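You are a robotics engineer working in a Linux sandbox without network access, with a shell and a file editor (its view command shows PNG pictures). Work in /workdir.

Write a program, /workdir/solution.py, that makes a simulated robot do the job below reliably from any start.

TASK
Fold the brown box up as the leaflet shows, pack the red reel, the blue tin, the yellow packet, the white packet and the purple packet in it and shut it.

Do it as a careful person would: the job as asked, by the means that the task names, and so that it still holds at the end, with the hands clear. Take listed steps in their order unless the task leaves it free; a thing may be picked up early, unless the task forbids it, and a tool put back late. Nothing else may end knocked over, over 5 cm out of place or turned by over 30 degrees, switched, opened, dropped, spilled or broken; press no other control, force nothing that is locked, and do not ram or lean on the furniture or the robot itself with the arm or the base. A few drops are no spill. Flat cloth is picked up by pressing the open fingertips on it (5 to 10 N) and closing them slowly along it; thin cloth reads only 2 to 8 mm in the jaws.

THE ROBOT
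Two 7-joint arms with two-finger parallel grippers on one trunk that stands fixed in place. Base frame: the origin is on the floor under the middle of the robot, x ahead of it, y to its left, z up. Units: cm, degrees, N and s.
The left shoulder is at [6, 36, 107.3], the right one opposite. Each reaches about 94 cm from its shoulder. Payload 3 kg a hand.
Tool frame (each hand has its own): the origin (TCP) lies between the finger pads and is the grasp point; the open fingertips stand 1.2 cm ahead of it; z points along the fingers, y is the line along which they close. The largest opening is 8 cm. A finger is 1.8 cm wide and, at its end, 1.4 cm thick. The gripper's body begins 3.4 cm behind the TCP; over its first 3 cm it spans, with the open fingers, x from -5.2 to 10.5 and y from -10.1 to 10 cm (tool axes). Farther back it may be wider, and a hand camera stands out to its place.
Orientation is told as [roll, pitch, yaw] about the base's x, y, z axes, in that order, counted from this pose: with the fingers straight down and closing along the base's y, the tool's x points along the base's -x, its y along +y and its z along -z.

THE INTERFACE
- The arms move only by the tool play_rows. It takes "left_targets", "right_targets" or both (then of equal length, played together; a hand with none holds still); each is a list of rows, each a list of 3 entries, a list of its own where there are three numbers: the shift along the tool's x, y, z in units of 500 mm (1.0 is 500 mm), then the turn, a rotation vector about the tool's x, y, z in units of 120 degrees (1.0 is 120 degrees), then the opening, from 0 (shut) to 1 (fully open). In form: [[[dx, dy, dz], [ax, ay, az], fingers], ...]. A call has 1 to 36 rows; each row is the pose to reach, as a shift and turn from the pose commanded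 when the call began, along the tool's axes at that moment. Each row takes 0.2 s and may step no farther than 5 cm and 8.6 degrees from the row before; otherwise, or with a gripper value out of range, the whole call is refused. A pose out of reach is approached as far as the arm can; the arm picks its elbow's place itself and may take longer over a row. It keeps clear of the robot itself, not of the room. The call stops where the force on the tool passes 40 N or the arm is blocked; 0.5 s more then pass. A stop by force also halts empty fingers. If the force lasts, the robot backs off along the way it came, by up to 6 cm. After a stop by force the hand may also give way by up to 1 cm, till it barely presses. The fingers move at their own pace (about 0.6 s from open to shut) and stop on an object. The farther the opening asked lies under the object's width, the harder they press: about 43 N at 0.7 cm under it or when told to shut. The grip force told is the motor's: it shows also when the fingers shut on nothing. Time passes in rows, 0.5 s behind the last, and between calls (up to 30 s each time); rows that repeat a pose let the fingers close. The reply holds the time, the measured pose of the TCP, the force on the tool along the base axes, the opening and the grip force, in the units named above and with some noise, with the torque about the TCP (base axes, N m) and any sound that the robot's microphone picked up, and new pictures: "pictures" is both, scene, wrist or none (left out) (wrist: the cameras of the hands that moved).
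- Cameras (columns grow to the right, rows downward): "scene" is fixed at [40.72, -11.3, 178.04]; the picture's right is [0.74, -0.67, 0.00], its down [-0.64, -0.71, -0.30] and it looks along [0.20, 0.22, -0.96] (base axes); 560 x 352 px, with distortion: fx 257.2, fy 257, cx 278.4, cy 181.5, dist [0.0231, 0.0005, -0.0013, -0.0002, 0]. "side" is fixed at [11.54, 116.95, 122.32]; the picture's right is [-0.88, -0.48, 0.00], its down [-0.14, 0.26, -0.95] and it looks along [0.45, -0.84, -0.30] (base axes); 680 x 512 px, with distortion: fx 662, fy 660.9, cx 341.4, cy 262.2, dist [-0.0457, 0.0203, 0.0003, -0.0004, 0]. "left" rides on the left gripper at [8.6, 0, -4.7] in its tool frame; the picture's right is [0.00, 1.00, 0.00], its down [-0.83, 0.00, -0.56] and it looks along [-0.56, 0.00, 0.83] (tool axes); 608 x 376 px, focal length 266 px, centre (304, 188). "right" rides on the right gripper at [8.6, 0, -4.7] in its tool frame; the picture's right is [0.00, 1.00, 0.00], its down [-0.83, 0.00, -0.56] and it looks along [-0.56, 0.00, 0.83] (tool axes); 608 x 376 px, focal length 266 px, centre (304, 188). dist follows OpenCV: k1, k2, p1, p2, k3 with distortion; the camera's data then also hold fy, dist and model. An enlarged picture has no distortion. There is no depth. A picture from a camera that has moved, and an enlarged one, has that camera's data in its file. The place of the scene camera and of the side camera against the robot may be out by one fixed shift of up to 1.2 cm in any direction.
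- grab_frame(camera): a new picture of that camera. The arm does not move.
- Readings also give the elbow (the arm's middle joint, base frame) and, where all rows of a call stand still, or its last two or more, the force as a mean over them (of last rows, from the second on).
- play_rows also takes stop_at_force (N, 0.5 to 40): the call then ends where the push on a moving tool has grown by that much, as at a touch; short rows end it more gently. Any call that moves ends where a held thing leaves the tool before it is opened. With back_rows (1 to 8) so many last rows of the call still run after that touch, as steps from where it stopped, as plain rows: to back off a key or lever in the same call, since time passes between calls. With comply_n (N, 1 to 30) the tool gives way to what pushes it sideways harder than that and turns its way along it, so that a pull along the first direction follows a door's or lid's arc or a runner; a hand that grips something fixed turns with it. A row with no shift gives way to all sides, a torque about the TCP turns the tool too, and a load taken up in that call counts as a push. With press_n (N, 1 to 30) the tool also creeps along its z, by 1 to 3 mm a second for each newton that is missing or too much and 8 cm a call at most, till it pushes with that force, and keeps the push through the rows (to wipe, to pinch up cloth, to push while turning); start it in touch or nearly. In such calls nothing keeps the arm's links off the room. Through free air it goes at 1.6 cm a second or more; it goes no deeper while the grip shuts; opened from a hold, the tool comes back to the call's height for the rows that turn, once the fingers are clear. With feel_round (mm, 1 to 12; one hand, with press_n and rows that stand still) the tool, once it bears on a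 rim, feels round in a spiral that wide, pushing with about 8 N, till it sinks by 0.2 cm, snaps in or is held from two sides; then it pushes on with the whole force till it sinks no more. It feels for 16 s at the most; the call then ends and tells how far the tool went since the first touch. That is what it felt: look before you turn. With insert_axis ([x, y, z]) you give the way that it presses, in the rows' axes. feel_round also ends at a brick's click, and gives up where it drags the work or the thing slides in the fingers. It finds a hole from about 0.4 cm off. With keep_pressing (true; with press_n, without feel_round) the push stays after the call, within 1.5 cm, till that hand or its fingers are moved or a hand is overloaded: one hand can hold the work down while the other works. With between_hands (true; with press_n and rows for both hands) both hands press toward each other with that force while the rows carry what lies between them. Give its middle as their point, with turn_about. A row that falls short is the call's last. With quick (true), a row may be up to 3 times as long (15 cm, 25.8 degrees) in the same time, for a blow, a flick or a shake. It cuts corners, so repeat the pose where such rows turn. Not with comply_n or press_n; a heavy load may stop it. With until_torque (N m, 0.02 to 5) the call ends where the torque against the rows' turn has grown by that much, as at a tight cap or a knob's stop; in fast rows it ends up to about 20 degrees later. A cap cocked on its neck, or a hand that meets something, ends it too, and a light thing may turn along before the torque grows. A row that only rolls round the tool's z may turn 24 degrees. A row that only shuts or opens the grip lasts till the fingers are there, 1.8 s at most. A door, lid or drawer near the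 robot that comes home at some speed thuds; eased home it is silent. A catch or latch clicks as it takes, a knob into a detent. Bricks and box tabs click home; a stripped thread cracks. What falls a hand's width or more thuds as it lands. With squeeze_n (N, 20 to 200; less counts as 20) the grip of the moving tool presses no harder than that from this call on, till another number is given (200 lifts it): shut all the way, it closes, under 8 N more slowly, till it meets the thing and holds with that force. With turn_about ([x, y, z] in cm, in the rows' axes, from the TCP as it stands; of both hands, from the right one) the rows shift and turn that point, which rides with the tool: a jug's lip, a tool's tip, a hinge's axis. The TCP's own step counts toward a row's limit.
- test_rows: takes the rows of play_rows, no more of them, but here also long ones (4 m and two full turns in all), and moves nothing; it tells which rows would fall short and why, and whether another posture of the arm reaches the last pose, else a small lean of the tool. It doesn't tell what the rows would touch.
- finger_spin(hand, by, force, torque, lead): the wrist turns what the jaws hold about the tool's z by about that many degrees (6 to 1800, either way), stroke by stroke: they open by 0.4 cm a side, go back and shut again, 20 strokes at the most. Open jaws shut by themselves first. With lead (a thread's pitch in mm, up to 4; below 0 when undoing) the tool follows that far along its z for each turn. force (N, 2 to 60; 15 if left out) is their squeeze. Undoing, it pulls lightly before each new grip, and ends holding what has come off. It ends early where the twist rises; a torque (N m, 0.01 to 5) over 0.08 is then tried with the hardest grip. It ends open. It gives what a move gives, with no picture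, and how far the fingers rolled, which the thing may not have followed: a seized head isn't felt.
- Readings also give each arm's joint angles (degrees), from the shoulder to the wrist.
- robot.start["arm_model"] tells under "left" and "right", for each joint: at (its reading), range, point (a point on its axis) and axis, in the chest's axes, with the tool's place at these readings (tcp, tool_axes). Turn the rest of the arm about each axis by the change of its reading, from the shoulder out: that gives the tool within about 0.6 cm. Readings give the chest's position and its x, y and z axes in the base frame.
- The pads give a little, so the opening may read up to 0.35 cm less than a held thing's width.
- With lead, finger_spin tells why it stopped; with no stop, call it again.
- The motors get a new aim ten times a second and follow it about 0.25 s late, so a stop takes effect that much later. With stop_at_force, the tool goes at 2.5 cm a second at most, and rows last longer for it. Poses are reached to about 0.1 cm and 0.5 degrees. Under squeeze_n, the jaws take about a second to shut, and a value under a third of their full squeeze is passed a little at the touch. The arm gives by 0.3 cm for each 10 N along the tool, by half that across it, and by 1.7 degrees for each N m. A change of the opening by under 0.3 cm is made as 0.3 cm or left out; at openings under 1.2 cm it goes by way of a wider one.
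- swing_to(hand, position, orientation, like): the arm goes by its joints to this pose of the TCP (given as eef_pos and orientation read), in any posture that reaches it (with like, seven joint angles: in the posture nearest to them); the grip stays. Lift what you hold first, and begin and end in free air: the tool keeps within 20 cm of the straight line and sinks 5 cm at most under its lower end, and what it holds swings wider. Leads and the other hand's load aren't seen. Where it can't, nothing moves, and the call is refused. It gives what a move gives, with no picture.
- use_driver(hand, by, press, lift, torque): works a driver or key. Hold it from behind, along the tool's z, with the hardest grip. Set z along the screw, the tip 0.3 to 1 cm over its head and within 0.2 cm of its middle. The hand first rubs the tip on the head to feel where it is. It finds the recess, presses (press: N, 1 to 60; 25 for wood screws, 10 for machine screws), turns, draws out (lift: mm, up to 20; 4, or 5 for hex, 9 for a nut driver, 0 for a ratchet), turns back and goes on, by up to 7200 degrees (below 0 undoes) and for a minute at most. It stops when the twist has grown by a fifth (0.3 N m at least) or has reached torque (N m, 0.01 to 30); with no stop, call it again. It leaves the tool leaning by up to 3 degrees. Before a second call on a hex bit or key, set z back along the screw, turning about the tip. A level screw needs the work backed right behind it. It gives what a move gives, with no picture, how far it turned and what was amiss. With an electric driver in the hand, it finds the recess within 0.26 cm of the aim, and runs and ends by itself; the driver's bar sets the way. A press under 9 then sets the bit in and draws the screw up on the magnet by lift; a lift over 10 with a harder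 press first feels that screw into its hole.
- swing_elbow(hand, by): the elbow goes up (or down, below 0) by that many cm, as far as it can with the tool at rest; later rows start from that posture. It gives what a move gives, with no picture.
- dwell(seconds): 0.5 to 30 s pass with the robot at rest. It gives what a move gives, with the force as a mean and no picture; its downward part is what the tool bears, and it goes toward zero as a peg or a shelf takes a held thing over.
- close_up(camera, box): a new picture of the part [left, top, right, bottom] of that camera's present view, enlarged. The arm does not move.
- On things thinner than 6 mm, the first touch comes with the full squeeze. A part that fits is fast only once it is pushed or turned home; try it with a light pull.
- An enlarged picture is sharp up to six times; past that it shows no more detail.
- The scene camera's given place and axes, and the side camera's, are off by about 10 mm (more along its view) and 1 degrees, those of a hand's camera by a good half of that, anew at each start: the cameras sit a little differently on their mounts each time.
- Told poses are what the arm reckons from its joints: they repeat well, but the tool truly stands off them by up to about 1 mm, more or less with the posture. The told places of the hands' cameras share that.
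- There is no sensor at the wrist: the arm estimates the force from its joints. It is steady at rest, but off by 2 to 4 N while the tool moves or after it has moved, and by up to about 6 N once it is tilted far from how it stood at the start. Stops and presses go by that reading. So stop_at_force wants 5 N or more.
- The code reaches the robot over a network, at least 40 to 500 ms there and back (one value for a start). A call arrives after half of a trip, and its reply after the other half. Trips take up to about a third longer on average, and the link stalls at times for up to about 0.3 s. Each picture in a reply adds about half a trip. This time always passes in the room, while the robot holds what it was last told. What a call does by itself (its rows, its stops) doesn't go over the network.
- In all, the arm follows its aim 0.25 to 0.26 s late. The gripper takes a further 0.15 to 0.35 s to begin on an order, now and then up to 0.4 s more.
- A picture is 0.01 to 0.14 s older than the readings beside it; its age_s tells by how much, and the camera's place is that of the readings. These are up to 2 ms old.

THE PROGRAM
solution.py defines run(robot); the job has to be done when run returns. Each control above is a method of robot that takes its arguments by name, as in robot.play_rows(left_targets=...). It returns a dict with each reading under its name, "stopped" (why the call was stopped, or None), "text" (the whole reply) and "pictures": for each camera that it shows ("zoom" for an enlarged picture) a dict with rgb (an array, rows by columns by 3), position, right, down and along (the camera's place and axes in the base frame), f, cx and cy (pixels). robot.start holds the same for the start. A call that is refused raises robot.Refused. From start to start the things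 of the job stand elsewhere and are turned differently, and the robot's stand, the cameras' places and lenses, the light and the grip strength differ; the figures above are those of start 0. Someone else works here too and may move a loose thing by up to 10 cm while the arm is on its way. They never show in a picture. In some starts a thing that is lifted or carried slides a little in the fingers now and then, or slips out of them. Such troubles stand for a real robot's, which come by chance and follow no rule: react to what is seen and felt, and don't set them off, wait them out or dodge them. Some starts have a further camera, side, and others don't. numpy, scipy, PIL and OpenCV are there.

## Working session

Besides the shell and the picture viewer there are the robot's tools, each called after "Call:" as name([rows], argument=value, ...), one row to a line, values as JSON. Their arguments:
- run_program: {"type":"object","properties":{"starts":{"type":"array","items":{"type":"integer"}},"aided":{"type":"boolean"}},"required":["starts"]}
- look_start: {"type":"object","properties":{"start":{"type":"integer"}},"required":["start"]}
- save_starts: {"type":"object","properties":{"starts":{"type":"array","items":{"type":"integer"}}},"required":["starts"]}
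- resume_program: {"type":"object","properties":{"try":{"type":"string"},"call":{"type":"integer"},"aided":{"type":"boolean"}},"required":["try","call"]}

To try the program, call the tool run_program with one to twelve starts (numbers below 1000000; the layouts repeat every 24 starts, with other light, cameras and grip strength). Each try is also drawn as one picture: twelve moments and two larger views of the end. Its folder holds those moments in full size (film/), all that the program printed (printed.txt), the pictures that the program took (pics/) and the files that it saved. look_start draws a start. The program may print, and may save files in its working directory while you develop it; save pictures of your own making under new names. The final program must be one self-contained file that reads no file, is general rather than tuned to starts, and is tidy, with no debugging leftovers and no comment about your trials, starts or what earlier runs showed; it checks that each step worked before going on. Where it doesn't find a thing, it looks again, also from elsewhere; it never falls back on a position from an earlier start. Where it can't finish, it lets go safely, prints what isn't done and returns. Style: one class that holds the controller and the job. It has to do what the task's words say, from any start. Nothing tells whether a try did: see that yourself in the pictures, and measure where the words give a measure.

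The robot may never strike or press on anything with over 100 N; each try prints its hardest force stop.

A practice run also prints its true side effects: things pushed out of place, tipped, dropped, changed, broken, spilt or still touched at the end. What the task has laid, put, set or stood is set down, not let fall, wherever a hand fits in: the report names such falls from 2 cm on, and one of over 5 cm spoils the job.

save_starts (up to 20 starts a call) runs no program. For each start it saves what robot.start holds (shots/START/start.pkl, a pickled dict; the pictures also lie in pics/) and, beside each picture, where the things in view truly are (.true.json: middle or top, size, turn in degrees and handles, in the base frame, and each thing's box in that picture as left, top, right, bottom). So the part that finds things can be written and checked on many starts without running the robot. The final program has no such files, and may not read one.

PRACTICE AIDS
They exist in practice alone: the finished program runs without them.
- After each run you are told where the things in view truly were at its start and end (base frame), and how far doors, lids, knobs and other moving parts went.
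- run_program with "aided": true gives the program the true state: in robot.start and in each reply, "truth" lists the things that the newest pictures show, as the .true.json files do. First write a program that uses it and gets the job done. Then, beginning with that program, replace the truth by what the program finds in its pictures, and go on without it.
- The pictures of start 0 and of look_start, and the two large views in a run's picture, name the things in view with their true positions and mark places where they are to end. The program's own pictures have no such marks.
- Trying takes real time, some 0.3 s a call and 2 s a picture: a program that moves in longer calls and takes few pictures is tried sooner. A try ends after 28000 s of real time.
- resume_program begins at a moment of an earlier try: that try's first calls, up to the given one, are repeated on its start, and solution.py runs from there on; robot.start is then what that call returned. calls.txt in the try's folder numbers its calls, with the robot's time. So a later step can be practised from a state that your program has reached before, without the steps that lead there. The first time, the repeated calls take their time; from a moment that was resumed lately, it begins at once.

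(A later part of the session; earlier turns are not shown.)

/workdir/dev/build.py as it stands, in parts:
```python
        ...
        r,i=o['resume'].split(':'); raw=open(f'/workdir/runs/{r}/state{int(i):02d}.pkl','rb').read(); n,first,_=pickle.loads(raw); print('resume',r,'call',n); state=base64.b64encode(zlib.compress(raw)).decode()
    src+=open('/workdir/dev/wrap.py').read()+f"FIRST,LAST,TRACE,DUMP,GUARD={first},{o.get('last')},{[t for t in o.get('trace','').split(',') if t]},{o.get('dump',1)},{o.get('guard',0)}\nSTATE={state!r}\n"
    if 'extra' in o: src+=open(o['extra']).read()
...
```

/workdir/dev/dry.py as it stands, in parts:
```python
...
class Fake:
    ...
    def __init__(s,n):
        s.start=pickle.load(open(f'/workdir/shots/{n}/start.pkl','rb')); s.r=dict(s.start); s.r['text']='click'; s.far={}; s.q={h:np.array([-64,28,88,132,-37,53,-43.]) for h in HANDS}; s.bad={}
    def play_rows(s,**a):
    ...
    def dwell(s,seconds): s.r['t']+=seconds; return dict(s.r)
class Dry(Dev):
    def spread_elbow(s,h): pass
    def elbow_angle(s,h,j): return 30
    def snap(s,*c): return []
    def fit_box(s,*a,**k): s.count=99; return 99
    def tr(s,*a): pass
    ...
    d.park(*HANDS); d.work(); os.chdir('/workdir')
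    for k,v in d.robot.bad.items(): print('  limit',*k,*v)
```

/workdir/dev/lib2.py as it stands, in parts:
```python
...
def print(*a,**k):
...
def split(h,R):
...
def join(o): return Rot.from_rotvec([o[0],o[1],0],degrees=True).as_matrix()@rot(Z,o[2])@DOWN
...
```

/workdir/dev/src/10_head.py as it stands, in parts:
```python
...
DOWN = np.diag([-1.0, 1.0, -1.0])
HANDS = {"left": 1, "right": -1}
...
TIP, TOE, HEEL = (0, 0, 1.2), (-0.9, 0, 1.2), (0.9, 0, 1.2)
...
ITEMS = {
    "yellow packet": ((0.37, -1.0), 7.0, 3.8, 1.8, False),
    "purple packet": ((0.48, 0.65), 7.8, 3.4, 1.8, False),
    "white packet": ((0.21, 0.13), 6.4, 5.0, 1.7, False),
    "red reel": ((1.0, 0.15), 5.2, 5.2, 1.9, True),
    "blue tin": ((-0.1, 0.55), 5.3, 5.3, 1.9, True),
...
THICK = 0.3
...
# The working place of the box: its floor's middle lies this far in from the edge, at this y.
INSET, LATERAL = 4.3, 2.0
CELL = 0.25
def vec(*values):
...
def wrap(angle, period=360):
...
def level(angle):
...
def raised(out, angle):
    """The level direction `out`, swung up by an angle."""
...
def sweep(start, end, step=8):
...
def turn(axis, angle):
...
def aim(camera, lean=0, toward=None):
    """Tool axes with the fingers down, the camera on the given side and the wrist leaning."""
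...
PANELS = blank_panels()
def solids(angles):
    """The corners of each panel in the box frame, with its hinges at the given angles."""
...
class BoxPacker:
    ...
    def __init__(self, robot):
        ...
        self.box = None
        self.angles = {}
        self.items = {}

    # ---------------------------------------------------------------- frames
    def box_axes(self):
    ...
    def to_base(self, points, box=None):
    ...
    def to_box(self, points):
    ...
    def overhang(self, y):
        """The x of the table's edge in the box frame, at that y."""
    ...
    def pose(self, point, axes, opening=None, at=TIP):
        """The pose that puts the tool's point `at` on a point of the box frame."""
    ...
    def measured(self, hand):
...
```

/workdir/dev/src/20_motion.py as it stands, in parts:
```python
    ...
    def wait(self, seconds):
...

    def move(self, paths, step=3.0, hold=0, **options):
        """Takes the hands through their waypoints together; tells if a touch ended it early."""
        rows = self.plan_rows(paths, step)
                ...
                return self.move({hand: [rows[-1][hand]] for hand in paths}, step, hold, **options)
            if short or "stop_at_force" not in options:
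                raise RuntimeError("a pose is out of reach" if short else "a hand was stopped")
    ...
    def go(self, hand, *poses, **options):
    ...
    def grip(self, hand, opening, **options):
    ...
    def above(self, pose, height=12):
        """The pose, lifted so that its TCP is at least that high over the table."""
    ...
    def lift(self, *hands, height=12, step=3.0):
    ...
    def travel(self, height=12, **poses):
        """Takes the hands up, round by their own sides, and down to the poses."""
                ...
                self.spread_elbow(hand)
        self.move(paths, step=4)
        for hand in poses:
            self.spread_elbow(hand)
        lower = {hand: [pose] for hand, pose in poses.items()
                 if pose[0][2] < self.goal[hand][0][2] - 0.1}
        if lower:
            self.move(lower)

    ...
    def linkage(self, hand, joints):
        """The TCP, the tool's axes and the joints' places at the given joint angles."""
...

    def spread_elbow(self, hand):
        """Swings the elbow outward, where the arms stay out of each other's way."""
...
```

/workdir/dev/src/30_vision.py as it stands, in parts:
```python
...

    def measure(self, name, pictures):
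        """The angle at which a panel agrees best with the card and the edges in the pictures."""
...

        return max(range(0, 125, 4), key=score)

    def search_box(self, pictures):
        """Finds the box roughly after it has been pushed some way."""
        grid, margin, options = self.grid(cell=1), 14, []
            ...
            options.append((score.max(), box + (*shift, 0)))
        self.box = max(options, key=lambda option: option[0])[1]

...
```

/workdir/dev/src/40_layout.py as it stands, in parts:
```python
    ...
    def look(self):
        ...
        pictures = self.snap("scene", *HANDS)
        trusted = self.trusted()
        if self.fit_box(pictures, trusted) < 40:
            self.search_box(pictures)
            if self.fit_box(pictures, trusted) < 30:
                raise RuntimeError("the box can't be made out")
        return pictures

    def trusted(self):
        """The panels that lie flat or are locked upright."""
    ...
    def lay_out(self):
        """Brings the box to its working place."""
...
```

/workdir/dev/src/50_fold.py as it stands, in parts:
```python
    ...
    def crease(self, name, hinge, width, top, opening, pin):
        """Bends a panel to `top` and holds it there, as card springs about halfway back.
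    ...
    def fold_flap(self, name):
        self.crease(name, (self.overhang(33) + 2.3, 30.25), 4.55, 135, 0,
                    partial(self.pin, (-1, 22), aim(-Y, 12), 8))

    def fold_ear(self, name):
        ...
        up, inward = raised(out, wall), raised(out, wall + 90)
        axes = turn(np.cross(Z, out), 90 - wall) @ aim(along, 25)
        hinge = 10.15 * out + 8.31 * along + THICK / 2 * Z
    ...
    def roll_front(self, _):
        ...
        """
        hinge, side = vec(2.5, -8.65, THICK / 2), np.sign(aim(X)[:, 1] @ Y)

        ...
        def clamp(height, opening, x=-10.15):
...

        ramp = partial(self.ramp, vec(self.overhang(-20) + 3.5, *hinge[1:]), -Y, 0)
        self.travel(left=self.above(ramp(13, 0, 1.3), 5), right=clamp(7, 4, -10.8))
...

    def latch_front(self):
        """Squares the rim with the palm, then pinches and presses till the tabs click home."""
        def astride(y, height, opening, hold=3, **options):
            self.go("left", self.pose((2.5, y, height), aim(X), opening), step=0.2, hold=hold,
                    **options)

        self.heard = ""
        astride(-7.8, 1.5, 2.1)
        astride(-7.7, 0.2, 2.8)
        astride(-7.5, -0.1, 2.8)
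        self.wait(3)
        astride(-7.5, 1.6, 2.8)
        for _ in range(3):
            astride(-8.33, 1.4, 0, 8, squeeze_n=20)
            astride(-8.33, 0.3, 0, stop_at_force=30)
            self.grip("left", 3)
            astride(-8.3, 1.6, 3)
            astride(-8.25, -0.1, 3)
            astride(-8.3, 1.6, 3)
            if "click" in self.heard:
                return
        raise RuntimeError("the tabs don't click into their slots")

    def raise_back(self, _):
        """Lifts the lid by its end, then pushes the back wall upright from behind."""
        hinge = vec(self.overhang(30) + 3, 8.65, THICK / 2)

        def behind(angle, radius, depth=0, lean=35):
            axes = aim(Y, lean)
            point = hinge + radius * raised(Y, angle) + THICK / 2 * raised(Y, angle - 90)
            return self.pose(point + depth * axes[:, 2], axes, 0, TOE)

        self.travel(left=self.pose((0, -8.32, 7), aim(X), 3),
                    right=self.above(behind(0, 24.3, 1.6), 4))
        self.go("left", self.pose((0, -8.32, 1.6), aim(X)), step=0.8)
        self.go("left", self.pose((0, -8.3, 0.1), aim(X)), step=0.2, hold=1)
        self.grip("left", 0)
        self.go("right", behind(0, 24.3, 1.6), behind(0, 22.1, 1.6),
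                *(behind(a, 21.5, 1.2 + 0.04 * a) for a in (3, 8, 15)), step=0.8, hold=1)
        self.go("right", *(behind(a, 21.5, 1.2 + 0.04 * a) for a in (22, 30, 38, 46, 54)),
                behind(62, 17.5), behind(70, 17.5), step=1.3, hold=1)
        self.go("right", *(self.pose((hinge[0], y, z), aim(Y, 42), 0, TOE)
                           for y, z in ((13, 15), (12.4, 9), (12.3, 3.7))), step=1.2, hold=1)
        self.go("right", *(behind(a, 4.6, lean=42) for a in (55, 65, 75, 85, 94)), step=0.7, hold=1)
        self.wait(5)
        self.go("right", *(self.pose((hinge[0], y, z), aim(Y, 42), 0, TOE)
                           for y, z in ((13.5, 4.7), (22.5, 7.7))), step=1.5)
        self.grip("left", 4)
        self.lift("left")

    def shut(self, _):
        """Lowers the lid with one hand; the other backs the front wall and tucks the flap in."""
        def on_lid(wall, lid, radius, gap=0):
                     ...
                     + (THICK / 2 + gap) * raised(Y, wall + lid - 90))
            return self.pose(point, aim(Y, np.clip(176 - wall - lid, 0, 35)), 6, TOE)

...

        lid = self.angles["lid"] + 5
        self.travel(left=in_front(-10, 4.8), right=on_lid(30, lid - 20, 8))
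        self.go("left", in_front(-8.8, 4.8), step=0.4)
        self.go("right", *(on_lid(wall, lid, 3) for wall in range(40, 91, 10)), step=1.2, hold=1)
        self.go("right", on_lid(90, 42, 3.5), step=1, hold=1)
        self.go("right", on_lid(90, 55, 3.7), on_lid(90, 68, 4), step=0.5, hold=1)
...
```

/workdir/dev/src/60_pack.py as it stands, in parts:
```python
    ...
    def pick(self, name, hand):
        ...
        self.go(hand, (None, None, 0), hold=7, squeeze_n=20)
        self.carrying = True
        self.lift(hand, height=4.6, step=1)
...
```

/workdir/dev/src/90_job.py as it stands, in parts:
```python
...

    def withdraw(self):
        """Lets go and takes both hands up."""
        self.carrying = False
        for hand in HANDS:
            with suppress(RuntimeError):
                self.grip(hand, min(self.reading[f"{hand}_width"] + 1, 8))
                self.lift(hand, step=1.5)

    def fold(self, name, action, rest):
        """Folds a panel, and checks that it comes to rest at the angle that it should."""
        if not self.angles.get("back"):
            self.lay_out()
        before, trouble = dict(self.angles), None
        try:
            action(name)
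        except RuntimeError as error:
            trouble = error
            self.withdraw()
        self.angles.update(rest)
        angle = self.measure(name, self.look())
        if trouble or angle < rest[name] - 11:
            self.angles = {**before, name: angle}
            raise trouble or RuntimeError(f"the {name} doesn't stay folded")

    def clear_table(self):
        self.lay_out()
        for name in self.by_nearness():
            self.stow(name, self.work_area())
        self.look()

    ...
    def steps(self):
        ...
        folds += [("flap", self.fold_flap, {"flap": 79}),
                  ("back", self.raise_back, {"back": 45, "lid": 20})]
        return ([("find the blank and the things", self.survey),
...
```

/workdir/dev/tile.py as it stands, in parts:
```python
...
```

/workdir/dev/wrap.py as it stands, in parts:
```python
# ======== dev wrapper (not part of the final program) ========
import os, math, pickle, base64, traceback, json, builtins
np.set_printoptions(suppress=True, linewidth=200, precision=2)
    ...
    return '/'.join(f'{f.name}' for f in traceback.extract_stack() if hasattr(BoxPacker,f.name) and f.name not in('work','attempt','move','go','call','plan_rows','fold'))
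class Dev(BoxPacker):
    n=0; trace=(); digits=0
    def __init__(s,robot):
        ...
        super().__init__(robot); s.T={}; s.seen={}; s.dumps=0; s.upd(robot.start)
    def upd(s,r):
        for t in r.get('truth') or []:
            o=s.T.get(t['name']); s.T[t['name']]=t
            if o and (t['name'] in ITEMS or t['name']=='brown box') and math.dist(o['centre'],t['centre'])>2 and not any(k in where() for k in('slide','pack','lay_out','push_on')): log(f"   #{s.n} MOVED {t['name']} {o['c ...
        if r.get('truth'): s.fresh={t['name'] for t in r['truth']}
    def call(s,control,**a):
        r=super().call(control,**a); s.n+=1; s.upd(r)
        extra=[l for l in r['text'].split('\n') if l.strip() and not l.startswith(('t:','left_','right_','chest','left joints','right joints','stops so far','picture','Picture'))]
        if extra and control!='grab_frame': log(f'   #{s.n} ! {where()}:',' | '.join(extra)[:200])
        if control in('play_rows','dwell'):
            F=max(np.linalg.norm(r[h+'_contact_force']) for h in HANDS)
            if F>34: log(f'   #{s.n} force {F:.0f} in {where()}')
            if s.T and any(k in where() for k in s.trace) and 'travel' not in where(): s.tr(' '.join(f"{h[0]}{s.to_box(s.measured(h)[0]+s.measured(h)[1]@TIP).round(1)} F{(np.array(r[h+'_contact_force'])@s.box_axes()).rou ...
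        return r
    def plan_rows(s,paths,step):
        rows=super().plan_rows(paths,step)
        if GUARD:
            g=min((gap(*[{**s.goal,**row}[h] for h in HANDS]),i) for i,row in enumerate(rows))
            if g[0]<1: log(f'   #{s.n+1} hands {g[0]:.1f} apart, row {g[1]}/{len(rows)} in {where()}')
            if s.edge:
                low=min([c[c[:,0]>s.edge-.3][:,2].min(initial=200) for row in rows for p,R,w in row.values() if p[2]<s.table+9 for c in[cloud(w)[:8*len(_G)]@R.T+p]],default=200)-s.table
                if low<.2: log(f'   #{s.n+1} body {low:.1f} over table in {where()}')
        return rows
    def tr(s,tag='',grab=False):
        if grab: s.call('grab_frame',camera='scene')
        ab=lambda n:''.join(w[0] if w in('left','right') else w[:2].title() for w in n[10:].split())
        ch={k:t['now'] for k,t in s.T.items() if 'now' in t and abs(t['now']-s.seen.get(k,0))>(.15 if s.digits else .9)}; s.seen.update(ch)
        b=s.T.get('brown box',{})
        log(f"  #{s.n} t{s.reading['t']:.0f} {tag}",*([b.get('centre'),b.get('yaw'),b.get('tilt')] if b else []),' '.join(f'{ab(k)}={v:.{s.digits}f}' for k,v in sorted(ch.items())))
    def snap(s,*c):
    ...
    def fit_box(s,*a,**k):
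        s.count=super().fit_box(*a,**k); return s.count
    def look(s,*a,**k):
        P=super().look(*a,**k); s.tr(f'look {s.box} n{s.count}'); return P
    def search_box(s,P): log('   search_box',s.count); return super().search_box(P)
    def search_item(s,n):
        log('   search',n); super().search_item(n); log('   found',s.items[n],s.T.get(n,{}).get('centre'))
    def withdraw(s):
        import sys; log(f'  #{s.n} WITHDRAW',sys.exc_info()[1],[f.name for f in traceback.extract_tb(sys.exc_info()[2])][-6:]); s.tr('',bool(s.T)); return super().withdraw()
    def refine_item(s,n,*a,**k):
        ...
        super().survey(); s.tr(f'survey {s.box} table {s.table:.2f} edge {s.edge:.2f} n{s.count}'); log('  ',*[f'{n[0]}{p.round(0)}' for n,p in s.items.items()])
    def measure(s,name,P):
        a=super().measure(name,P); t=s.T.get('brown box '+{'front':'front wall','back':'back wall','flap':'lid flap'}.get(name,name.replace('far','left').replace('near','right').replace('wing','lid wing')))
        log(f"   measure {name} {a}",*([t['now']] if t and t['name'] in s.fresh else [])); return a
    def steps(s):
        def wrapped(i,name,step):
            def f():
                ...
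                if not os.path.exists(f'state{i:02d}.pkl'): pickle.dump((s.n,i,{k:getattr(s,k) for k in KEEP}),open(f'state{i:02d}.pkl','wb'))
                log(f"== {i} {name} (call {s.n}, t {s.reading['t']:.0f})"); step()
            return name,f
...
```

```bash
cd /workdir && for s in 7 13 16 22; do echo "## $s"; sed -n '/== 15 /,/== 20/p' runs/066_start$s/log.txt | grep -v "MOVED\|look \[" | sed 's/; the commanded.*//; s/the force on the tool changed by as much as was asked/touch/' | grep -A4 "held thing\|False\|WITHDRAW" | cut -c1-170 | head -24; done; sed -n '/== 15 /,/== 20/p' runs/066_start13/log.txt | grep -v "MOVED\|look \[" | cut -c1-130
```

```text
## 7
   #482 ! pack/put: stopped in row 9 (right hand): the held thing left the tool
  #482 WITHDRAW the thing slipped out of the fingers ['pack', 'put', 'go', 'move']
  #483 t1115  [50.8, 7.4, 74.1] -179.0 0 
   search white packet
   found [ 69.  -42.5 165. ] [68.9, -42.6, 74.8]
   #499 home_in white packet True [ 68.9 -42.6 160. ] [68.9, -42.6, 74.8] 160.0 0
## 13
## 16
## 22
== 15 pack the yellow packet (call 301, t 690)
   #306 home_in yellow packet True [ 79.22  21.42 168.  ] [79.2, 21.4, 74.9] -12.0 0
   #323 pack yellow packet True [45.51  3.53 90.  ] [45.6, 4.7, 75.2] -90.0 0
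== 16 pack the purple packet (call 323, t 741)
   #328 home_in purple packet True [ 81.87 -42.18  48.  ] [81.9, -42.2, 74.9] 47.0 0
   #346 pack purple packet True [56.33  4.03 88.  ] [56.3, 4.7, 75.2] 89.0 0
== 17 pack the white packet (call 346, t 800)
   #351 home_in white packet True [ 70.5 -48.4  62. ] [70.5, -48.4, 74.8] -119.0 0
   #369 pack white packet True [51.    3.33 90.  ] [51.1, 3.8, 75.1] 90.0 0
== 18 pack the red reel (call 369, t 859)
   #374 home_in red reel True [60.23 35.33  0.  ] [60.2, 35.3, 74.9] -145.0 0
   #391 pack red reel True [55.19 -2.36  0.  ] [55.2, -2.1, 75.2] 174.0 0
== 19 pack the blue tin (call 391, t 909)
   #396 home_in blue tin True [65.75 26.3   0.  ] [65.7, 26.3, 74.9] -126.0 0
   #413 pack blue tin True [46.22 -1.44  0.  ] [46.4, -1.1, 75.2] -166.0 0
== 20 shut the box (call 413, t 959)
```

```bash
cd /workdir
python3 - <<'E'
import re
s=open('/workdir/dev/wrap.py').read()
old=s[s.index("    def upd(s,r):"):s.index("    def plan_rows(s")]
new='''    def upd(s,r):
        for t in r.get('truth') or []:
            o=s.T.get(t['name']); s.T[t['name']]=t; w=where()
            if o and (t['name']=='brown box' or t['name'] in ITEMS and not s.inbox(o)) and math.dist(o['centre'][:2],t['centre'][:2])>1.5 and not any(k in w for k in('slide','put','drag','push_on')): log(f"   #{s.n} MOVED {t['name']} {o['centre']} -> {t['centre']} in {w}")
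        if r.get('truth'): s.fresh={t['name'] for t in r['truth']}
    def inbox(s,t): b=s.T.get('brown box'); return b and math.dist(b['centre'][:2],t['centre'][:2])<11
    def call(s,control,**a):
        r=super().call(control,**a); s.n+=1; s.upd(r)
        extra=[l for l in r['text'].split('\\n') if l.strip() and not l.startswith(('t:','left_','right_','chest','left joints','right joints','stops so far','picture','Picture'))]
        note=re.sub(r'; the commanded pose.*|\\(the readings.*?\\)|the force on the tool |, approached as far as the arm can','',' | '.join(extra))[:170] if control!='grab_frame' else ''
        if note: log(f'   #{s.n} ! {where()}:',note)
        if control!='grab_frame':
            F=max(np.linalg.norm(r[h+'_contact_force']) for h in HANDS)
            if F>34: log(f'   #{s.n} force {F:.0f} in {where()}')
            if s.box is not None and s.table:
                line=f"#{s.n} t{r['t']:.0f} {where().split('/',1)[-1]}:{[f.lineno for f in traceback.extract_stack() if hasattr(BoxPacker,f.name) and f.name not in('move','go','call','grip','wait','lift','astride')][-1]}"
                for h in HANDS:
                    if h+'_targets' in a or a.get('hand')==h or control=='dwell':
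                        p,R=s.measured(h); q=s.reading[h+'_joint angles']
                        line+=f" {h[0].upper()}({','.join(f'{v:.1f}' for v in s.to_box(p+R@TIP))}) F{','.join(f'{v:.0f}' for v in np.array(r[h+'_contact_force'])@s.box_axes())} w{r[h+'_width']:.1f} e{s.elbow_angle(h,q):.0f}"+(f' q{np.round(q).astype(int).tolist()}' if 'reach' in note else '')
                ch={k:t['now'] for k,t in s.T.items() if 'now' in t and k in s.fresh and abs(t['now']-s.seen2.get(k,0))>1.4}; s.seen2.update(ch); b=s.T.get('brown box')
                if b and (b['centre'],b['yaw'],b['tilt'])!=s.lastbox: s.lastbox=(b['centre'],b['yaw'],b['tilt']); line+=' B'+','.join(map(str,[*b['centre'],round(b['yaw']),b['tilt']]))
                with open('trace.txt','a') as f: f.write(line+' '+' '.join(f'{ab(k)}={v:.0f}' for k,v in sorted(ch.items()))+(' ! '+note[:70] if note else '')+'\\n')
            if 'passed its limit' in note or 'blocked' in note:
                for c in r.get('pictures') is not None and ('scene','left','right'): s.call('grab_frame',camera=c)
        return r
'''
s=s.replace(old,new).replace("import os, math,","import re, os, math,").replace("class Dev(BoxPacker):\n    n=0;","ab=lambda n:''.join(w[0] if w in('left','right') else w[:2].title() for w in n[10:].split())\nclass Dev(BoxPacker):\n    lastbox=None; fresh=(); seen2={}; n=0;").replace("        ab=lambda n:''.join(w[0] if w in('left','right') else w[:2].title() for w in n[10:].split())\n        ch=","        ch=")
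s=s.replace("for c in r.get('pictures') is not None and ('scene','left','right')","for c in ('scene','left','right')")
s=s.replace("s.tr('',bool(s.T)); return","s.tr(''); return")
s=s.replace("""log(f"== {i} {name} (call {s.n}, t {s.reading['t']:.0f})"); step()""","""log(f"== {i} {name} (call {s.n}, t {s.reading['t']:.0f})"); open('trace.txt','a').write(f'== {i} {name}\\n'); step()""")
open('/workdir/dev/wrap.py','w').write(s)

s=open('/workdir/dev/dry.py').read()
s=s.replace("class Dry(Dev):\n","""PARTS=['palm','body','block','camera','arm','flange','plug','wrist','tip','finger','tip','finger']
def panel_points(c):
    c=c.reshape(2,-1,3).mean(0); m=c.mean(0); E=np.concatenate([np.linspace(a,b,int(np.linalg.norm(a-b)/.4)+2) for a,b in zip(c,np.roll(c,-1,0))])
    return np.concatenate([E]+[(m+(E-m)*k)[::3] for k in(.8,.55,.3)])
class Dry(Dev):
    near={}
    def plan_rows(s,paths,step):
        rows=super().plan_rows(paths,step); w=where()
        if not os.environ.get('GEO') or not s.edge: return rows
        act=[n for n in PANELS if s.step.endswith('the '+n)]+['back']*s.step.startswith('shut')
        if 'look' in w or 'lay_out' in w: act=[]
        if w.endswith('shut/travel') or w.endswith('ear/travel'): act=[]
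        for n,(par,*_) in PANELS.items():
            if par in act: act.append(n)
        P={n:s.to_base(panel_points(c)) for n,c in solids(s.angles).items() if n not in act}
        for row in rows:
            for h,(p,R,o) in row.items():
                B=hand_boxes(o)
                for n,pts in P.items():
                    L=(pts-p)@R; D=np.maximum(B[None,:,:,0]-L[:,None],L[:,None]-B[None,:,:,1]); d=(np.linalg.norm(np.maximum(D,0),axis=2)+np.minimum(D.max(2),0)).min(0)-.15
                    for k in np.flatnonzero(d<.35):
                        if PARTS[k]!='tip' or w.endswith('travel'): key=(s.step,w.split('/')[-1],h,PARTS[k],n); s.near[key]=min(s.near.get(key,9),d[k])
                C=(cloud(o)@R.T+p).reshape(len(B),-1,3); d=np.maximum(C[...,2]-s.table,s.edge-C[...,0]).min(1)
                for k in np.flatnonzero(d<.5):
                    if PARTS[k]!='tip': key=(s.step,w.split('/')[-1],h,PARTS[k],'TABLE'); s.near[key]=min(s.near.get(key,9),d[k])
        return rows
""").replace("    for k,v in d.robot.bad","    for k,v in d.near.items(): print('  near',*k,round(v,1))\n    for k,v in d.robot.bad")
s=s.replace("s.r['text']='click'","s.r['text']='click'; s.r['stopped']=None")
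open('/workdir/dev/dry.py','w').write(s)
E
time Q=1 GEO=1 EDGE=46.2 python3 dev/dry.py 0 13 2>&1 | grep -v "! " | tail -70
```

```text
   #131 hands 0.5 apart, row 0/8 in roll_front/latch_front
   #132 hands 0.5 apart, row 6/7 in roll_front/latch_front
   #133 hands 0.3 apart, row 1/2 in roll_front/latch_front
   #135 hands 0.3 apart, row 0/9 in roll_front/latch_front
   #136 hands 0.5 apart, row 0/5 in roll_front/latch_front
The box is folded, packed and shut.
  near fold the far side bend_far left finger near side 0.1
  near fold the near side crease right camera far side 0.2
  near fold the far front ear fold_ear left finger far side -0.0
  near fold the near front ear fold_ear left finger near side -0.0
  near fold the far back ear fold_ear left camera near front ear 0.1
  near fold the far back ear fold_ear right finger far side -0.0
  near fold the near back ear fold_ear left camera near front ear 0.1
  near fold the near back ear fold_ear right finger near side -0.0
  near fold the front roll_front right palm far back ear -0.7
  near fold the front roll_front right finger far side -0.9
  near fold the front roll_front right palm far side -0.3
  near fold the front latch_front left palm near front ear 0.1
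  near fold the front grip left palm near front ear 0.1
  near fold the front grip right palm far side -0.3
  near fold the front grip right palm far back ear -0.7
  near fold the front lift right palm far back ear 0.2
  near fold the far wing bend_far left finger near wing -0.1
  near fold the flap crease left palm near wing -0.1
  near fold the flap crease left palm far wing -1.0
  near fold the flap crease right finger TABLE -0.3
  near fold the back raise_back left palm front -0.9
  near fold the back raise_back left palm rim -0.9
  near fold the back raise_back left palm inner -0.9
  near fold the back raise_back left block front 0.2
  near fold the back raise_back left block rim 0.2
  near fold the back raise_back left block inner 0.2
  near fold the back grip left palm front -0.9
  near fold the back grip left block front 0.2
  near fold the back grip left finger front -0.5
  near fold the back grip left palm rim -0.9
  near fold the back grip left block rim 0.2
  near fold the back grip left palm inner -0.9
  near fold the back grip left block inner 0.2
  near fold the back grip left finger inner -0.5
  near fold the back raise_back right finger TABLE 0.4
  near pack the yellow packet put left palm near side 0.1
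  near pack the yellow packet grip left palm near side 0.1
  near pack the yellow packet grip left finger near side 0.1
  near pack the yellow packet lift left finger near side 0.1
  near pack the purple packet put right palm far side 0.1
  near pack the purple packet grip right palm far side 0.1
  near pack the purple packet grip right finger far side 0.1
  near pack the purple packet lift right finger far side 0.1
  near pack the white packet put right palm front 0.1
  near pack the white packet put right palm rim 0.1
  near pack the white packet put right palm inner 0.1
  near pack the white packet grip right palm front 0.1
  near pack the white packet grip right palm rim 0.1
  near pack the white packet grip right finger rim -0.0
  near pack the white packet grip right palm inner 0.1
  near pack the white packet grip right finger inner -0.0
  near pack the white packet lift right finger rim -0.0
  near pack the white packet lift right finger inner -0.0
  near pack the red reel put left palm far side 0.1
  near pack the red reel grip left palm far side 0.1
  near pack the red reel grip left finger far side 0.3
  near pack the red reel lift left finger far side 0.3
  near pack the blue tin put left palm near side 0.1
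  near pack the blue tin grip left palm near side 0.1
  near pack the blue tin grip left finger near side 0.2
  near pack the blue tin lift left finger near side 0.2
  near push the box onto the table push_on left finger near side -1.1
  near push the box onto the table push_on left finger lid -1.1
  near push the box onto the table push_on left finger near wing -0.9
real	0m21.197s
user	0m20.362s
sys	0m0.224s
```

```bash
cd /workdir && sed -n 361,372p runs/066_start7/calls.txt; grep "== 14" runs/066_start13/log.txt; sed -n 281,296p runs/066_start13/calls.txt; ls runs/066_start7/pics | sed -n '1,400p' | grep png | tr '\n' ' ' | cut -c1-1500
```

```text
361 820.6 s grab_frame
362 825.9 s play_rows
363 827.8 s play_rows
364 829.9 s play_rows
365 832.4 s play_rows
366 835.5 s play_rows
367 840.2 s play_rows
368 845.4 s play_rows
369 849.5 s play_rows
370 852.3 s play_rows
371 852.5 s grab_frame
372 854.5 s play_rows
== 14 fold the back (call 281, t 638)
281 637.8 s grab_frame
282 642.0 s play_rows
283 643.9 s swing_to
284 645.7 s play_rows
285 647.7 s play_rows
286 650.0 s play_rows
287 652.6 s play_rows
288 657.1 s play_rows
289 662.1 s play_rows
290 666.0 s play_rows
291 668.8 s play_rows
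292 674.4 s dwell
293 677.5 s play_rows
294 680.5 s play_rows
295 682.4 s play_rows
296 686.9 s play_rows
000_left.png 000_right.png 000_scene.png 000_side.png 005_scene.png 006_left.png 007_right.png 017_left.png 018_right.png 020_left.png 021_right.png 024_left.png 025_right.png 027_left.png 028_right.png 036_left.png 047_left.png 058_scene.png 059_left.png 060_right.png 066_scene.png 080_scene.png 081_left.png 082_right.png 091_scene.png 092_left.png 093_right.png 101_scene.png 102_left.png 103_right.png 111_scene.png 112_left.png 113_right.png 118_left.png 125_left.png 129_scene.png 130_left.png 131_right.png 145_scene.png 146_left.png 147_right.png 160_scene.png 161_left.png 162_right.png 174_scene.png 175_left.png 176_right.png 194_scene.png 195_left.png 196_right.png 198_scene.png 204_scene.png 205_left.png 206_right.png 207_scene.png 213_scene.png 219_scene.png 220_left.png 221_right.png 222_scene.png 241_scene.png 242_left.png 243_right.png 259_scene.png 260_left.png 261_right.png 277_scene.png 278_left.png 279_right.png 314_scene.png 315_left.png 316_right.png 323_scene.png 324_left.png 325_right.png 338_scene.png 339_left.png 340_right.png 350_scene.png 351_left.png 352_right.png 363_scene.png 364_left.png 365_right.png 370_scene.png 379_scene.png 380_left.png 381_right.png 382_scene.png 397_scene.png 398_left.png 399_right.png 409_scene.png 418_scene.png 419_left.png 420_right.png 421_scene.png 430_scene.png 438_scene.png 439_left.png 440_right.png 441_scene.png 464_scene.png 465_left.png 466_right.png 471_left.png 485_scene.png 486_left.png 487_right.png 488_left.png
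```

```bash
cd /workdir && python3 dev/tile.py /tmp/a.png 2 700 runs/066_start7/pics/{363_scene,370_scene,365_right,381_right}.png
```

```text
(no output)
```

View /tmp/a.png

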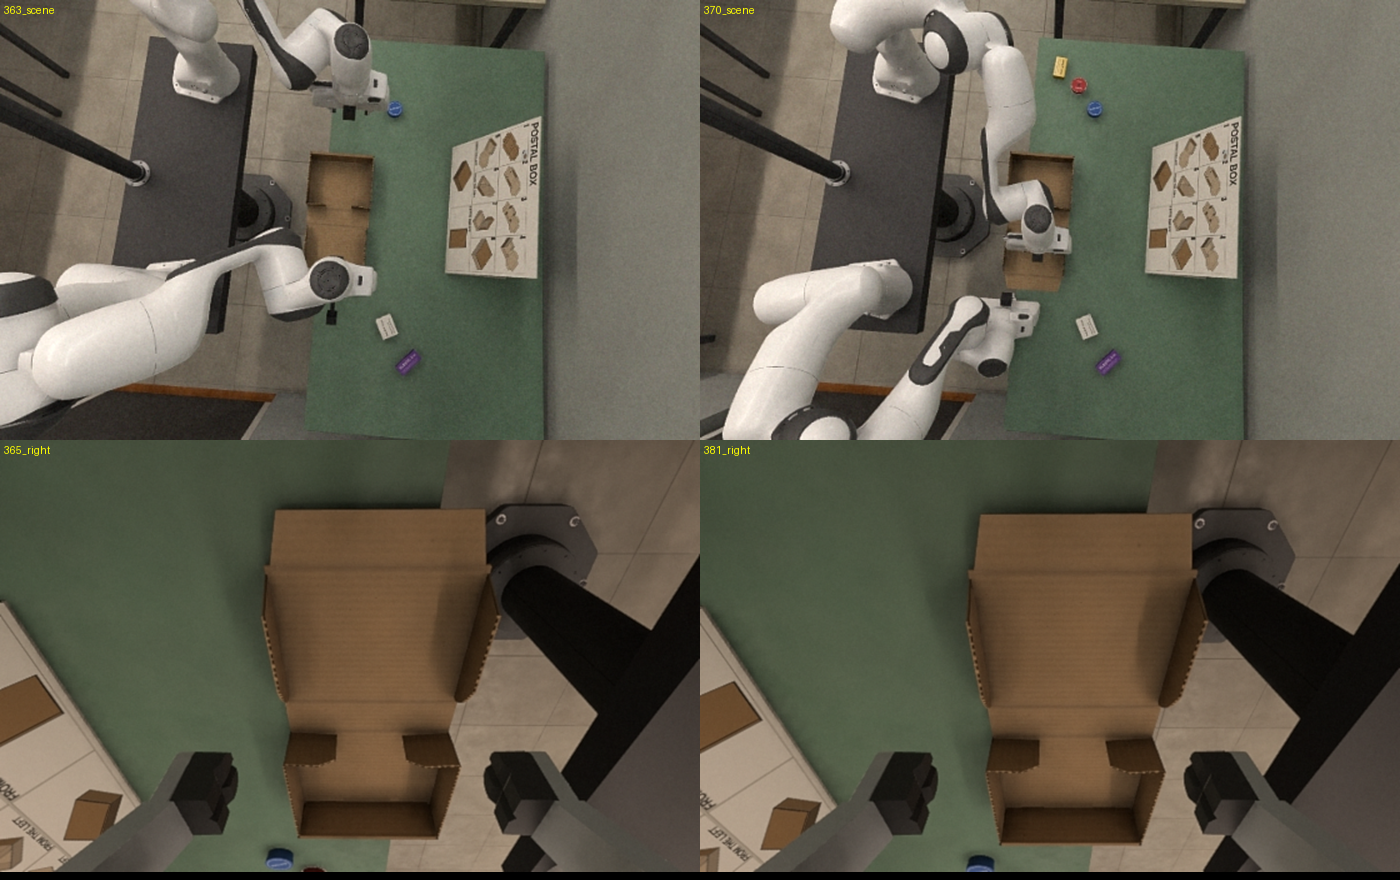

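```bash
cd /workdir && python3 - <<'E'
from PIL import Image
a=Image.open('runs/066_start7/pics/409_scene.png').crop((180,80,380,300)).resize((600,660),Image.LANCZOS)
b=Image.open('runs/066_start7/pics/399_right.png').crop((130,0,480,376)).resize((614,660),Image.LANCZOS)
W=Image.new('RGB',(1214,660)); W.paste(b,(0,0)); W.paste(a,(614,0)); W.save('/tmp/a.png')
E
```

```text
(no output)
```

View /tmp/a.png

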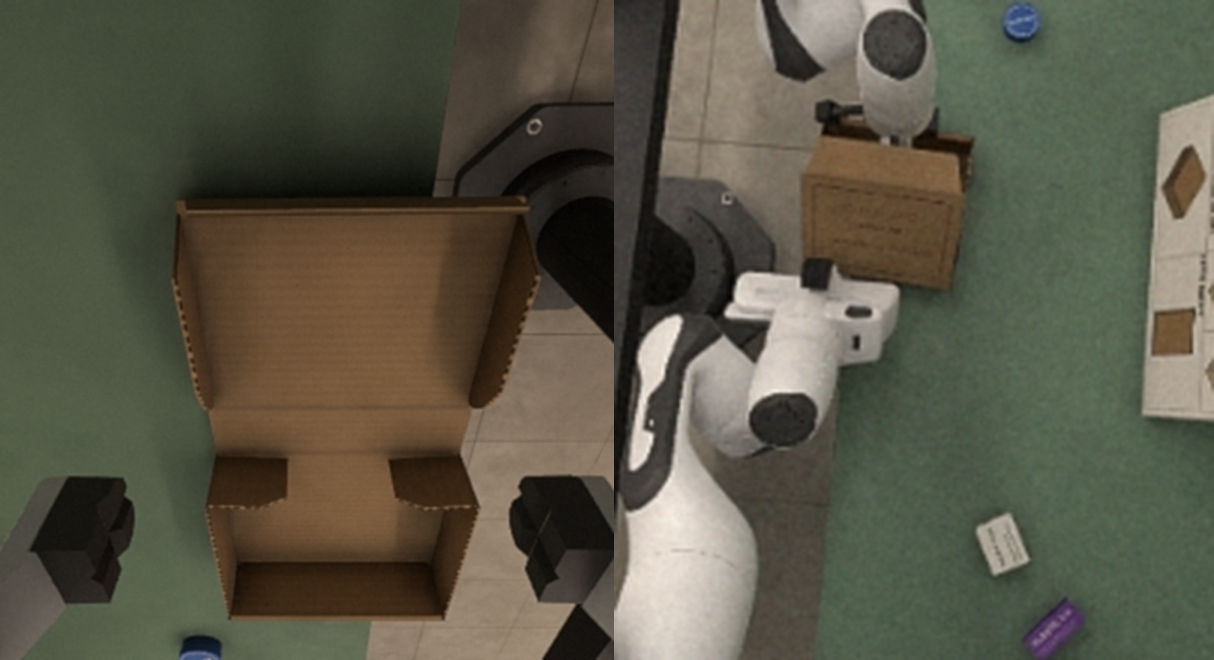

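```bash
cd /workdir && cat > /tmp/ed.py <<'E'
import sys; sys.path.insert(0,'/workdir/dev')
from sub import *
sub("INSET, LATERAL = 4.3, 2.0","INSET, LATERAL = 4.0, 2.0")
sub("        self.angles = {}\n","        self.angles = {}\n        self.unfinished = None\n")
# motion
sub("def move(self, paths, step=3.0, hold=0, **options):\n        \"\"\"Takes the hands through their waypoints together; tells if a touch ended it early.\"\"\"",
    "def move(self, paths, step=3.0, hold=0, partly=False, **options):\n        \"\"\"Takes the hands through their waypoints together, and tells if it ended early.\n\n        It may do so at a touch that was asked for, or with `partly` at the end of the arm's reach.\n        \"\"\"")
sub("""            if short or "stop_at_force" not in options:""","""            if not (partly if short else "stop_at_force" in options):""")
sub("""        self.move(paths, step=4)
        for hand in poses:
            self.spread_elbow(hand)
""","""        short = self.move(paths, step=4, partly=True)
        for hand in poses:
            if short:
                self.swing(hand, paths[hand][-1])
            else:
                self.spread_elbow(hand)
""")
sub("""        lower = {hand: [pose] for hand, pose in poses.items()
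                 if pose[0][2] < self.goal[hand][0][2] - 0.1}
        if lower:
            self.move(lower)""","""        if short or any(pose[0][2] < self.goal[hand][0][2] - 0.1 for hand, pose in poses.items()):
            self.move({hand: [pose] for hand, pose in poses.items()})""")
cut("    def spread_elbow(self, hand):",None,'''    def swing(self, hand, pose):
        """Goes to a pose by the joints, with the elbow outward and so clear of the other arm."""
        position, axes, _ = pose

        def misses(trial):
            tcp, tool, _ = self.linkage(hand, trial)
            twist = Rotation.from_matrix(tool @ axes.T).as_rotvec(degrees=True)
            return [*(tcp - position), *(twist / 2), (self.elbow_angle(hand, trial) - 30) / 10]

        joints = self.reading[f"{hand}_joint angles"]
        low, high = np.transpose(self.arms[hand]["range"])
        seed = np.clip([-40, 40, 70, joints[3], -45, *joints[5:]], low + 6, high - 6)
        like = least_squares(misses, seed, bounds=(low + 5, high - 5), max_nfev=40).x
        orientation = Rotation.from_matrix(axes @ DOWN).as_euler("xyz", degrees=True)
        self.call("swing_to", hand=hand, position=position.tolist(), like=like.tolist(),
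                  orientation=orientation.tolist())
        self.goal[hand] = (*self.measured(hand), self.goal[hand][2])

    def spread_elbow(self, hand):
        joints = self.reading[f"{hand}_joint angles"]
        if not (12 < self.elbow_angle(hand, joints) < 55 and joints[1] > 0):
            with suppress(self.robot.Refused):
                self.swing(hand, self.goal[hand])

''')
# look
sub("""        trusted = self.trusted()
        if self.fit_box(pictures, trusted) < 40:
            self.search_box(pictures)
            if self.fit_box(pictures, trusted) < 30:
                raise RuntimeError("the box can't be made out")
        return pictures""","""        fits = []
        for self.box in (self.box, self.search_box(pictures)):
            fits.append((self.fit_box(pictures, self.trusted()), self.box))
        support, self.box = max(fits, key=lambda fit: fit[0])
        if support < 60:
            raise RuntimeError("the box can't be made out")
        return pictures""")
sub('''"""Finds the box roughly after it has been pushed some way."""''','''"""The box's rough place, even if it has been pushed some way."""''')
sub("        self.box = max(options, key=lambda option: option[0])[1]","        return max(options, key=lambda option: option[0])[1]")
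sub("    def measure(self, name, pictures):","    def measure(self, name, pictures, most):")
sub("max(range(0, 125, 4), key=score)","max(range(0, most, 4), key=score)")
# flap
sub("""        self.crease(name, (self.overhang(33) + 2.3, 30.25), 4.55, 135, 0,
                    partial(self.pin, (-1, 22), aim(-Y, 12), 8))""","""        self.crease(name, (self.overhang(33) + 3, 30.25), 4.55, 135, 0,
                    partial(self.pin, (-1, 22), aim(-X - Y, 12), 5))""")
# front
cut("        ramp = partial(self.ramp, vec(self.overhang(-20) + 3.5","    def latch_front",'''        def catch(y):
            return self.pose((2.5, y, 4), aim(X, 25, -Y), 8, (0, -side * 4, 1.2))

        ramp = partial(self.ramp, vec(self.overhang(-20) + 3.5, *hinge[1:]), -Y, 0)
        hooked, started = "inner" in self.angles, self.angles.get("front", 0) > 20
        self.travel(left=self.above(catch(-13.5), 12) if hooked else self.above(ramp(13, 0, 1.3), 5),
                    right=clamp(7, 4, -10.8))
        self.go("right", clamp(1.3, 4, -10.8), step=1.2)
        self.go("right", clamp(1.3, 0), step=0.2, hold=6, squeeze_n=200)
        self.go("right", clamp(0.6, 0), step=0.2)
        if hooked:
            self.go("left", catch(-13.5), catch(-8.9), step=0.7)
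        else:
            if not started:
                self.go("left", ramp(13, 0, 1.3), ramp(10, 0, 1.3),
                        *(ramp(10, a) for a in sweep(0, 75)), step=1, hold=3)
                self.go("left", *(ramp(10, a) for a in sweep(75, 40)), ramp(14, 25), step=1.5)
            self.travel(left=behind(20, 0, opening=0, radius=8, gap=0.6))
            self.go("left", *(behind(a, 0, opening=0, gap=np.interp(a, (20, 60), (0.6, 0)))
                              for a in (20, 25, 35, 45, 55, 65, 75)), behind(85, 0), step=1)
            self.go("left", *(behind(90, bend) for bend in range(0, 81, 10)), step=0.7)
        self.go("left", behind(90, 90), step=0.5, hold=3)
        self.go("left", behind(89, 100, 18), behind(88, 110, 9), behind(88, 120, 0), step=0.5, hold=1)
        self.angles.update(front=50, rim=37, inner=66)
        self.go("left", *(behind(90, bend, 0, None) for bend in (130, 140)), step=0.5, hold=1)
        self.go("left", *(behind(90, bend, 0, None) for bend in (148, 155)), step=0.5, hold=1)
        self.latch_front()
        self.grip("right", 3)
        self.lift("left", "right", step=1.2)

''')
cut("        self.heard = \"\"\n        astride(","    def raise_back",'''        self.heard = ""
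        astride(-7.8, 1.5, 2.1)
        astride(-7.6, -0.1, 2.8, stop_at_force=24)
        self.wait(3)
        astride(-7.5, 1.6, 2.8)
        for _ in range(4):
            astride(-8.33, 1.4, 0, 8, squeeze_n=20)
            astride(-8.33, 0.3, 0, stop_at_force=26)
            self.grip("left", 3)
            astride(-8.3, 1.6, 3)
            astride(-8.25, -0.1, 3, stop_at_force=26)
            astride(-8.3, 1.6, 3)
            if "click" in self.heard:
                return
        raise RuntimeError("the tabs don't click into their slots")

''')
cut("    def raise_back","    def shut",'''    def raise_back(self, _):
        """Lifts the lid by its end, then slides down behind it and pushes the back wall upright."""
        hinge = vec(self.overhang(25) + 3.3, 8.65, THICK / 2)

        def behind(angle, radius, lean=62, depth=0):
            axes = aim(Y, lean)
            point = hinge + radius * raised(Y, angle) + THICK / 2 * raised(Y, angle - 90)
            return self.pose(point + depth * axes[:, 2], axes, 0, TOE)

        ready = behind(0, 24.3, 35, 1.6)
        self.travel(left=self.pose((0, -8.32, 7), aim(X), 3), right=self.above(ready, 4))
        self.go("left", self.pose((0, -8.32, 1.6), aim(X)), step=0.8)
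        self.go("left", self.pose((0, -8.3, 0.3), aim(X)), step=0.2, hold=1)
        self.grip("left", 0)
        self.go("right", ready, behind(0, 22.1, 35, 1.6),
                *(behind(a, 21.5, 35, 1.2 + 0.04 * a) for a in (3, 8, 15)), step=0.8, hold=1)
        self.go("right", *(behind(a, 20.2, min(17 + a, 62)) for a in range(24, 65, 8)), step=1.3)
        self.go("right", behind(64, 13), behind(52, 6.5), step=1.2)
        self.go("right", behind(42, 4.3), step=0.6)
        self.go("right", *(behind(a, 4.4) for a in (55, 65, 75, 85, 94)), step=0.7, hold=1)
        self.wait(5)
        self.go("right", behind(45, 4.4), behind(8, 14), behind(6, 26), behind(20, 28, 35), step=1.5)
        self.grip("left", 4)
        self.lift("left")

''')
sub("np.clip(176 - wall - lid, 0, 35)","np.clip(176 - wall - lid, 0, 42)")
sub("""        lid = self.angles["lid"] + 5
        self.travel(left=in_front(-10, 4.8), right=on_lid(30, lid - 20, 8))
        self.go("left", in_front(-8.8, 4.8), step=0.4)
        self.go("right", *(on_lid(wall, lid, 3) for wall in range(40, 91, 10)), step=1.2, hold=1)
""","""        self.travel(left=in_front(-10.5, 4.8), right=on_lid(15, 0, 17))
        self.go("left", in_front(-8.8, 4.8), step=0.4)
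        self.go("right", on_lid(30, 5, 7), step=2)
        self.go("right", *(on_lid(wall, 25, 3) for wall in range(40, 91, 10)), step=1.2, hold=1)
""")
cut("    def withdraw(self):","    def clear_table",'''    def withdraw(self):
        """Sets down what is carried, lets go and takes both hands up."""
        for hand in HANDS:
            position, width = self.goal[hand][0], self.reading[f"{hand}_width"]
            with suppress(RuntimeError):
                if self.carrying == hand and width > 2:
                    self.go(hand, (vec(*position[:2], self.table + 2), None, None), step=0.5,
                            stop_at_force=6)
            with suppress(RuntimeError):
                self.grip(hand, min(width + (1 if self.carrying == hand else 3), 8))
                self.lift(hand, step=1.5)
        self.carrying = None

    def fold(self, name, action, rest):
        """Folds a panel, and checks that it comes to rest at the angle that it should."""
        if self.unfinished == name:
            self.angles[name] = self.measure(name, self.look(), rest[name])
        self.unfinished = name
        if not self.angles.get("back"):
            self.lay_out()
        action(name)
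        before = dict(self.angles)
        self.angles.update(rest)
        if self.measure(name, self.look(), rest[name] + 16) < rest[name] - 11:
            self.angles = before
            raise RuntimeError(f"the {name} doesn't stay folded")
        self.unfinished = None

''')
sub("        self.carrying = False\n        self.goal","        self.carrying = None\n        self.goal")
sub("self.carrying = True","self.carrying = hand")
sub("self.carrying = False","self.carrying = None")
sub('{"back": 45, "lid": 20}','{"back": 48, "lid": 13}')
s=open('/workdir/dev/wrap.py').read()
s=s.replace("def measure(s,name,P):\n        a=super().measure(name,P)","def measure(s,name,P,m):\n        a=super().measure(name,P,m)")
s=s.replace("    def search_box(s,P): log('   search_box',s.count); return super().search_box(P)\n","")
s=s.replace("s.count=super().fit_box(*a,**k); return s.count","c=super().fit_box(*a,**k); s.count=(s.count+[c])[-2:]; return c").replace("lastbox=None;","lastbox=None; count=[];")
open('/workdir/dev/wrap.py','w').write(s)
s=open('/workdir/dev/dry.py').read()
s=s.replace("    def snap(s,*c): return []","    def snap(s,*c): return []\n    def search_box(s,P): return s.box")
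open('/workdir/dev/dry.py','w').write(s)
E
python3 /tmp/ed.py && Q=1 IK=1 GEO=1 EDGE=46.2 python3 dev/dry.py 0 13 2>&1 | grep -v "! \|pack the\|ear fold_ear\|latch_front" | tail -70
```

```text
LAYOUT 13 46.2
   drag [ 68.  -8. 161.] [ 49.   2. 181.]
   slide purple packet right [ 93. -42.] -> [ 81. -42.] 14
   slide red reel left [56. 31.] -> [60. 35.] 6
   slide blue tin left [66. 26.] -> [68. 29.] 4
   slide yellow packet left [83. 19.] -> [79. 21.] 5
   #128 hands 0.9 apart, row 4/5 in roll_front
   #129 hands -0.0 apart, row 2/4 in roll_front
   #130 hands 0.3 apart, row 0/2 in roll_front
The box is folded, packed and shut.
  near fold the far side bend_far left finger near side 0.1
  near fold the near side crease right camera far side 0.2
  near fold the front roll_front right palm far back ear -0.7
  near fold the front roll_front right finger far side -0.9
  near fold the front roll_front right palm far side -0.3
  near fold the front grip left palm near front ear 0.1
  near fold the front grip right palm far side -0.3
  near fold the front grip right palm far back ear -0.7
  near fold the front lift right palm far back ear 0.2
  near fold the far wing bend_far left finger near wing -0.1
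  near fold the flap crease left palm far wing -1.0
  near fold the flap crease right finger TABLE 0.4
  near fold the back raise_back left palm front -0.7
  near fold the back raise_back left palm rim -0.7
  near fold the back raise_back left palm inner -0.7
  near fold the back grip left palm front -0.7
  near fold the back grip left finger front -0.5
  near fold the back grip left palm rim -0.7
  near fold the back grip left palm inner -0.7
  near fold the back grip left finger inner -0.5
  near push the box onto the table push_on left finger near side -1.1
  near push the box onto the table push_on left finger lid -1.1
  near push the box onto the table push_on left finger near wing -0.9
  limit fold the near front ear left 11 fold_ear/travel J4 [-75.  30.  82. 163. -76.   9. -14.]
  limit fold the near back ear right 12 fold_ear/travel J4 [-80.  30.  90. 162. -58.  15. -28.]
  limit fold the front left 13 roll_front/travel J4 [ -86.   30.   86.  161.   17.   18. -107.]
  limit fold the back right 14 raise_back/travel J4 [ -97.   30.   86.  160.   11.   25. -110.]
```

```bash
cd /workdir && cat > /tmp/ed.py <<'E'
import sys; sys.path.insert(0,'/workdir/dev')
from sub import *
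sub("partial(self.pin, (-1, 22), aim(-X - Y, 12), 5))","partial(self.pin, (0, 21), aim(level(212), 10), 4))")
sub("axes = turn(np.cross(Z, out), 90 - wall) @ aim(along, 25)","axes = turn(np.cross(Z, out), 3) @ aim(along, 25)")
sub("vec(2.5, -8.65, THICK / 2)","vec(3.2, -8.65, THICK / 2)")
sub("self.pose((2.5, y, 4)","self.pose((3.2, y, 4)")
sub("self.pose((2.5, y, height)","self.pose((3.2, y, height)")
E
python3 /tmp/ed.py && Q=1 IK=1 GEO=1 EDGE=46.2 python3 dev/dry.py 15 13 2>&1 | grep -v "! \|pack the\|slide\|the back \|the front " | tail -30
cat > dev/x_abort.py <<'E'
_latch=Dev.latch_front
def latch(s):
    if not hasattr(s,'aborted') and int(abs(s.robot.start['left_eef_pos'][0])*100)%3==0:
        s.aborted=True; log('   INDUCED abort'); s.wait(4); raise RuntimeError('induced')
    _latch(s)
Dev.latch_front=latch
E
python3 dev/build.py extra=dev/x_abort.py
```

```text
LAYOUT 13 46.2
   drag [ 68.  -8. 161.] [ 49.   2. 181.]
   #128 hands 0.9 apart, row 4/5 in roll_front
   #129 hands 0.1 apart, row 2/4 in roll_front
   #130 hands 0.4 apart, row 0/2 in roll_front
   #131 hands 0.5 apart, row 0/8 in roll_front/latch_front
   #132 hands 0.4 apart, row 8/9 in roll_front/latch_front
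   #134 hands 0.3 apart, row 8/9 in roll_front/latch_front
   #135 hands 0.5 apart, row 0/5 in roll_front/latch_front
   #177 hands 0.0 apart, row 30/31 in fold_flap/crease
   #179 hands 0.2 apart, row 0/10 in fold_flap/crease
The box is folded, packed and shut.
  near fold the far side bend_far left finger near side 0.1
  near fold the near side crease right camera far side 0.2
  near fold the far front ear fold_ear left finger far side -0.2
  near fold the near front ear fold_ear left finger near side -0.2
  near fold the far back ear fold_ear left camera near front ear 0.1
  near fold the far back ear fold_ear right finger far side -0.2
  near fold the near back ear fold_ear left camera near front ear 0.1
  near fold the near back ear fold_ear right finger near side -0.2
  near fold the far wing bend_far left finger near wing -0.1
  near fold the flap crease right finger TABLE 0.4
  limit fold the near front ear left 8 fold_ear/travel J4 [-71.  30.  77. 166. -65.   5. -23.]
  limit fold the near back ear right 11 fold_ear/travel J4 [-76.  30.  89. 163. -47.  15. -34.]
```

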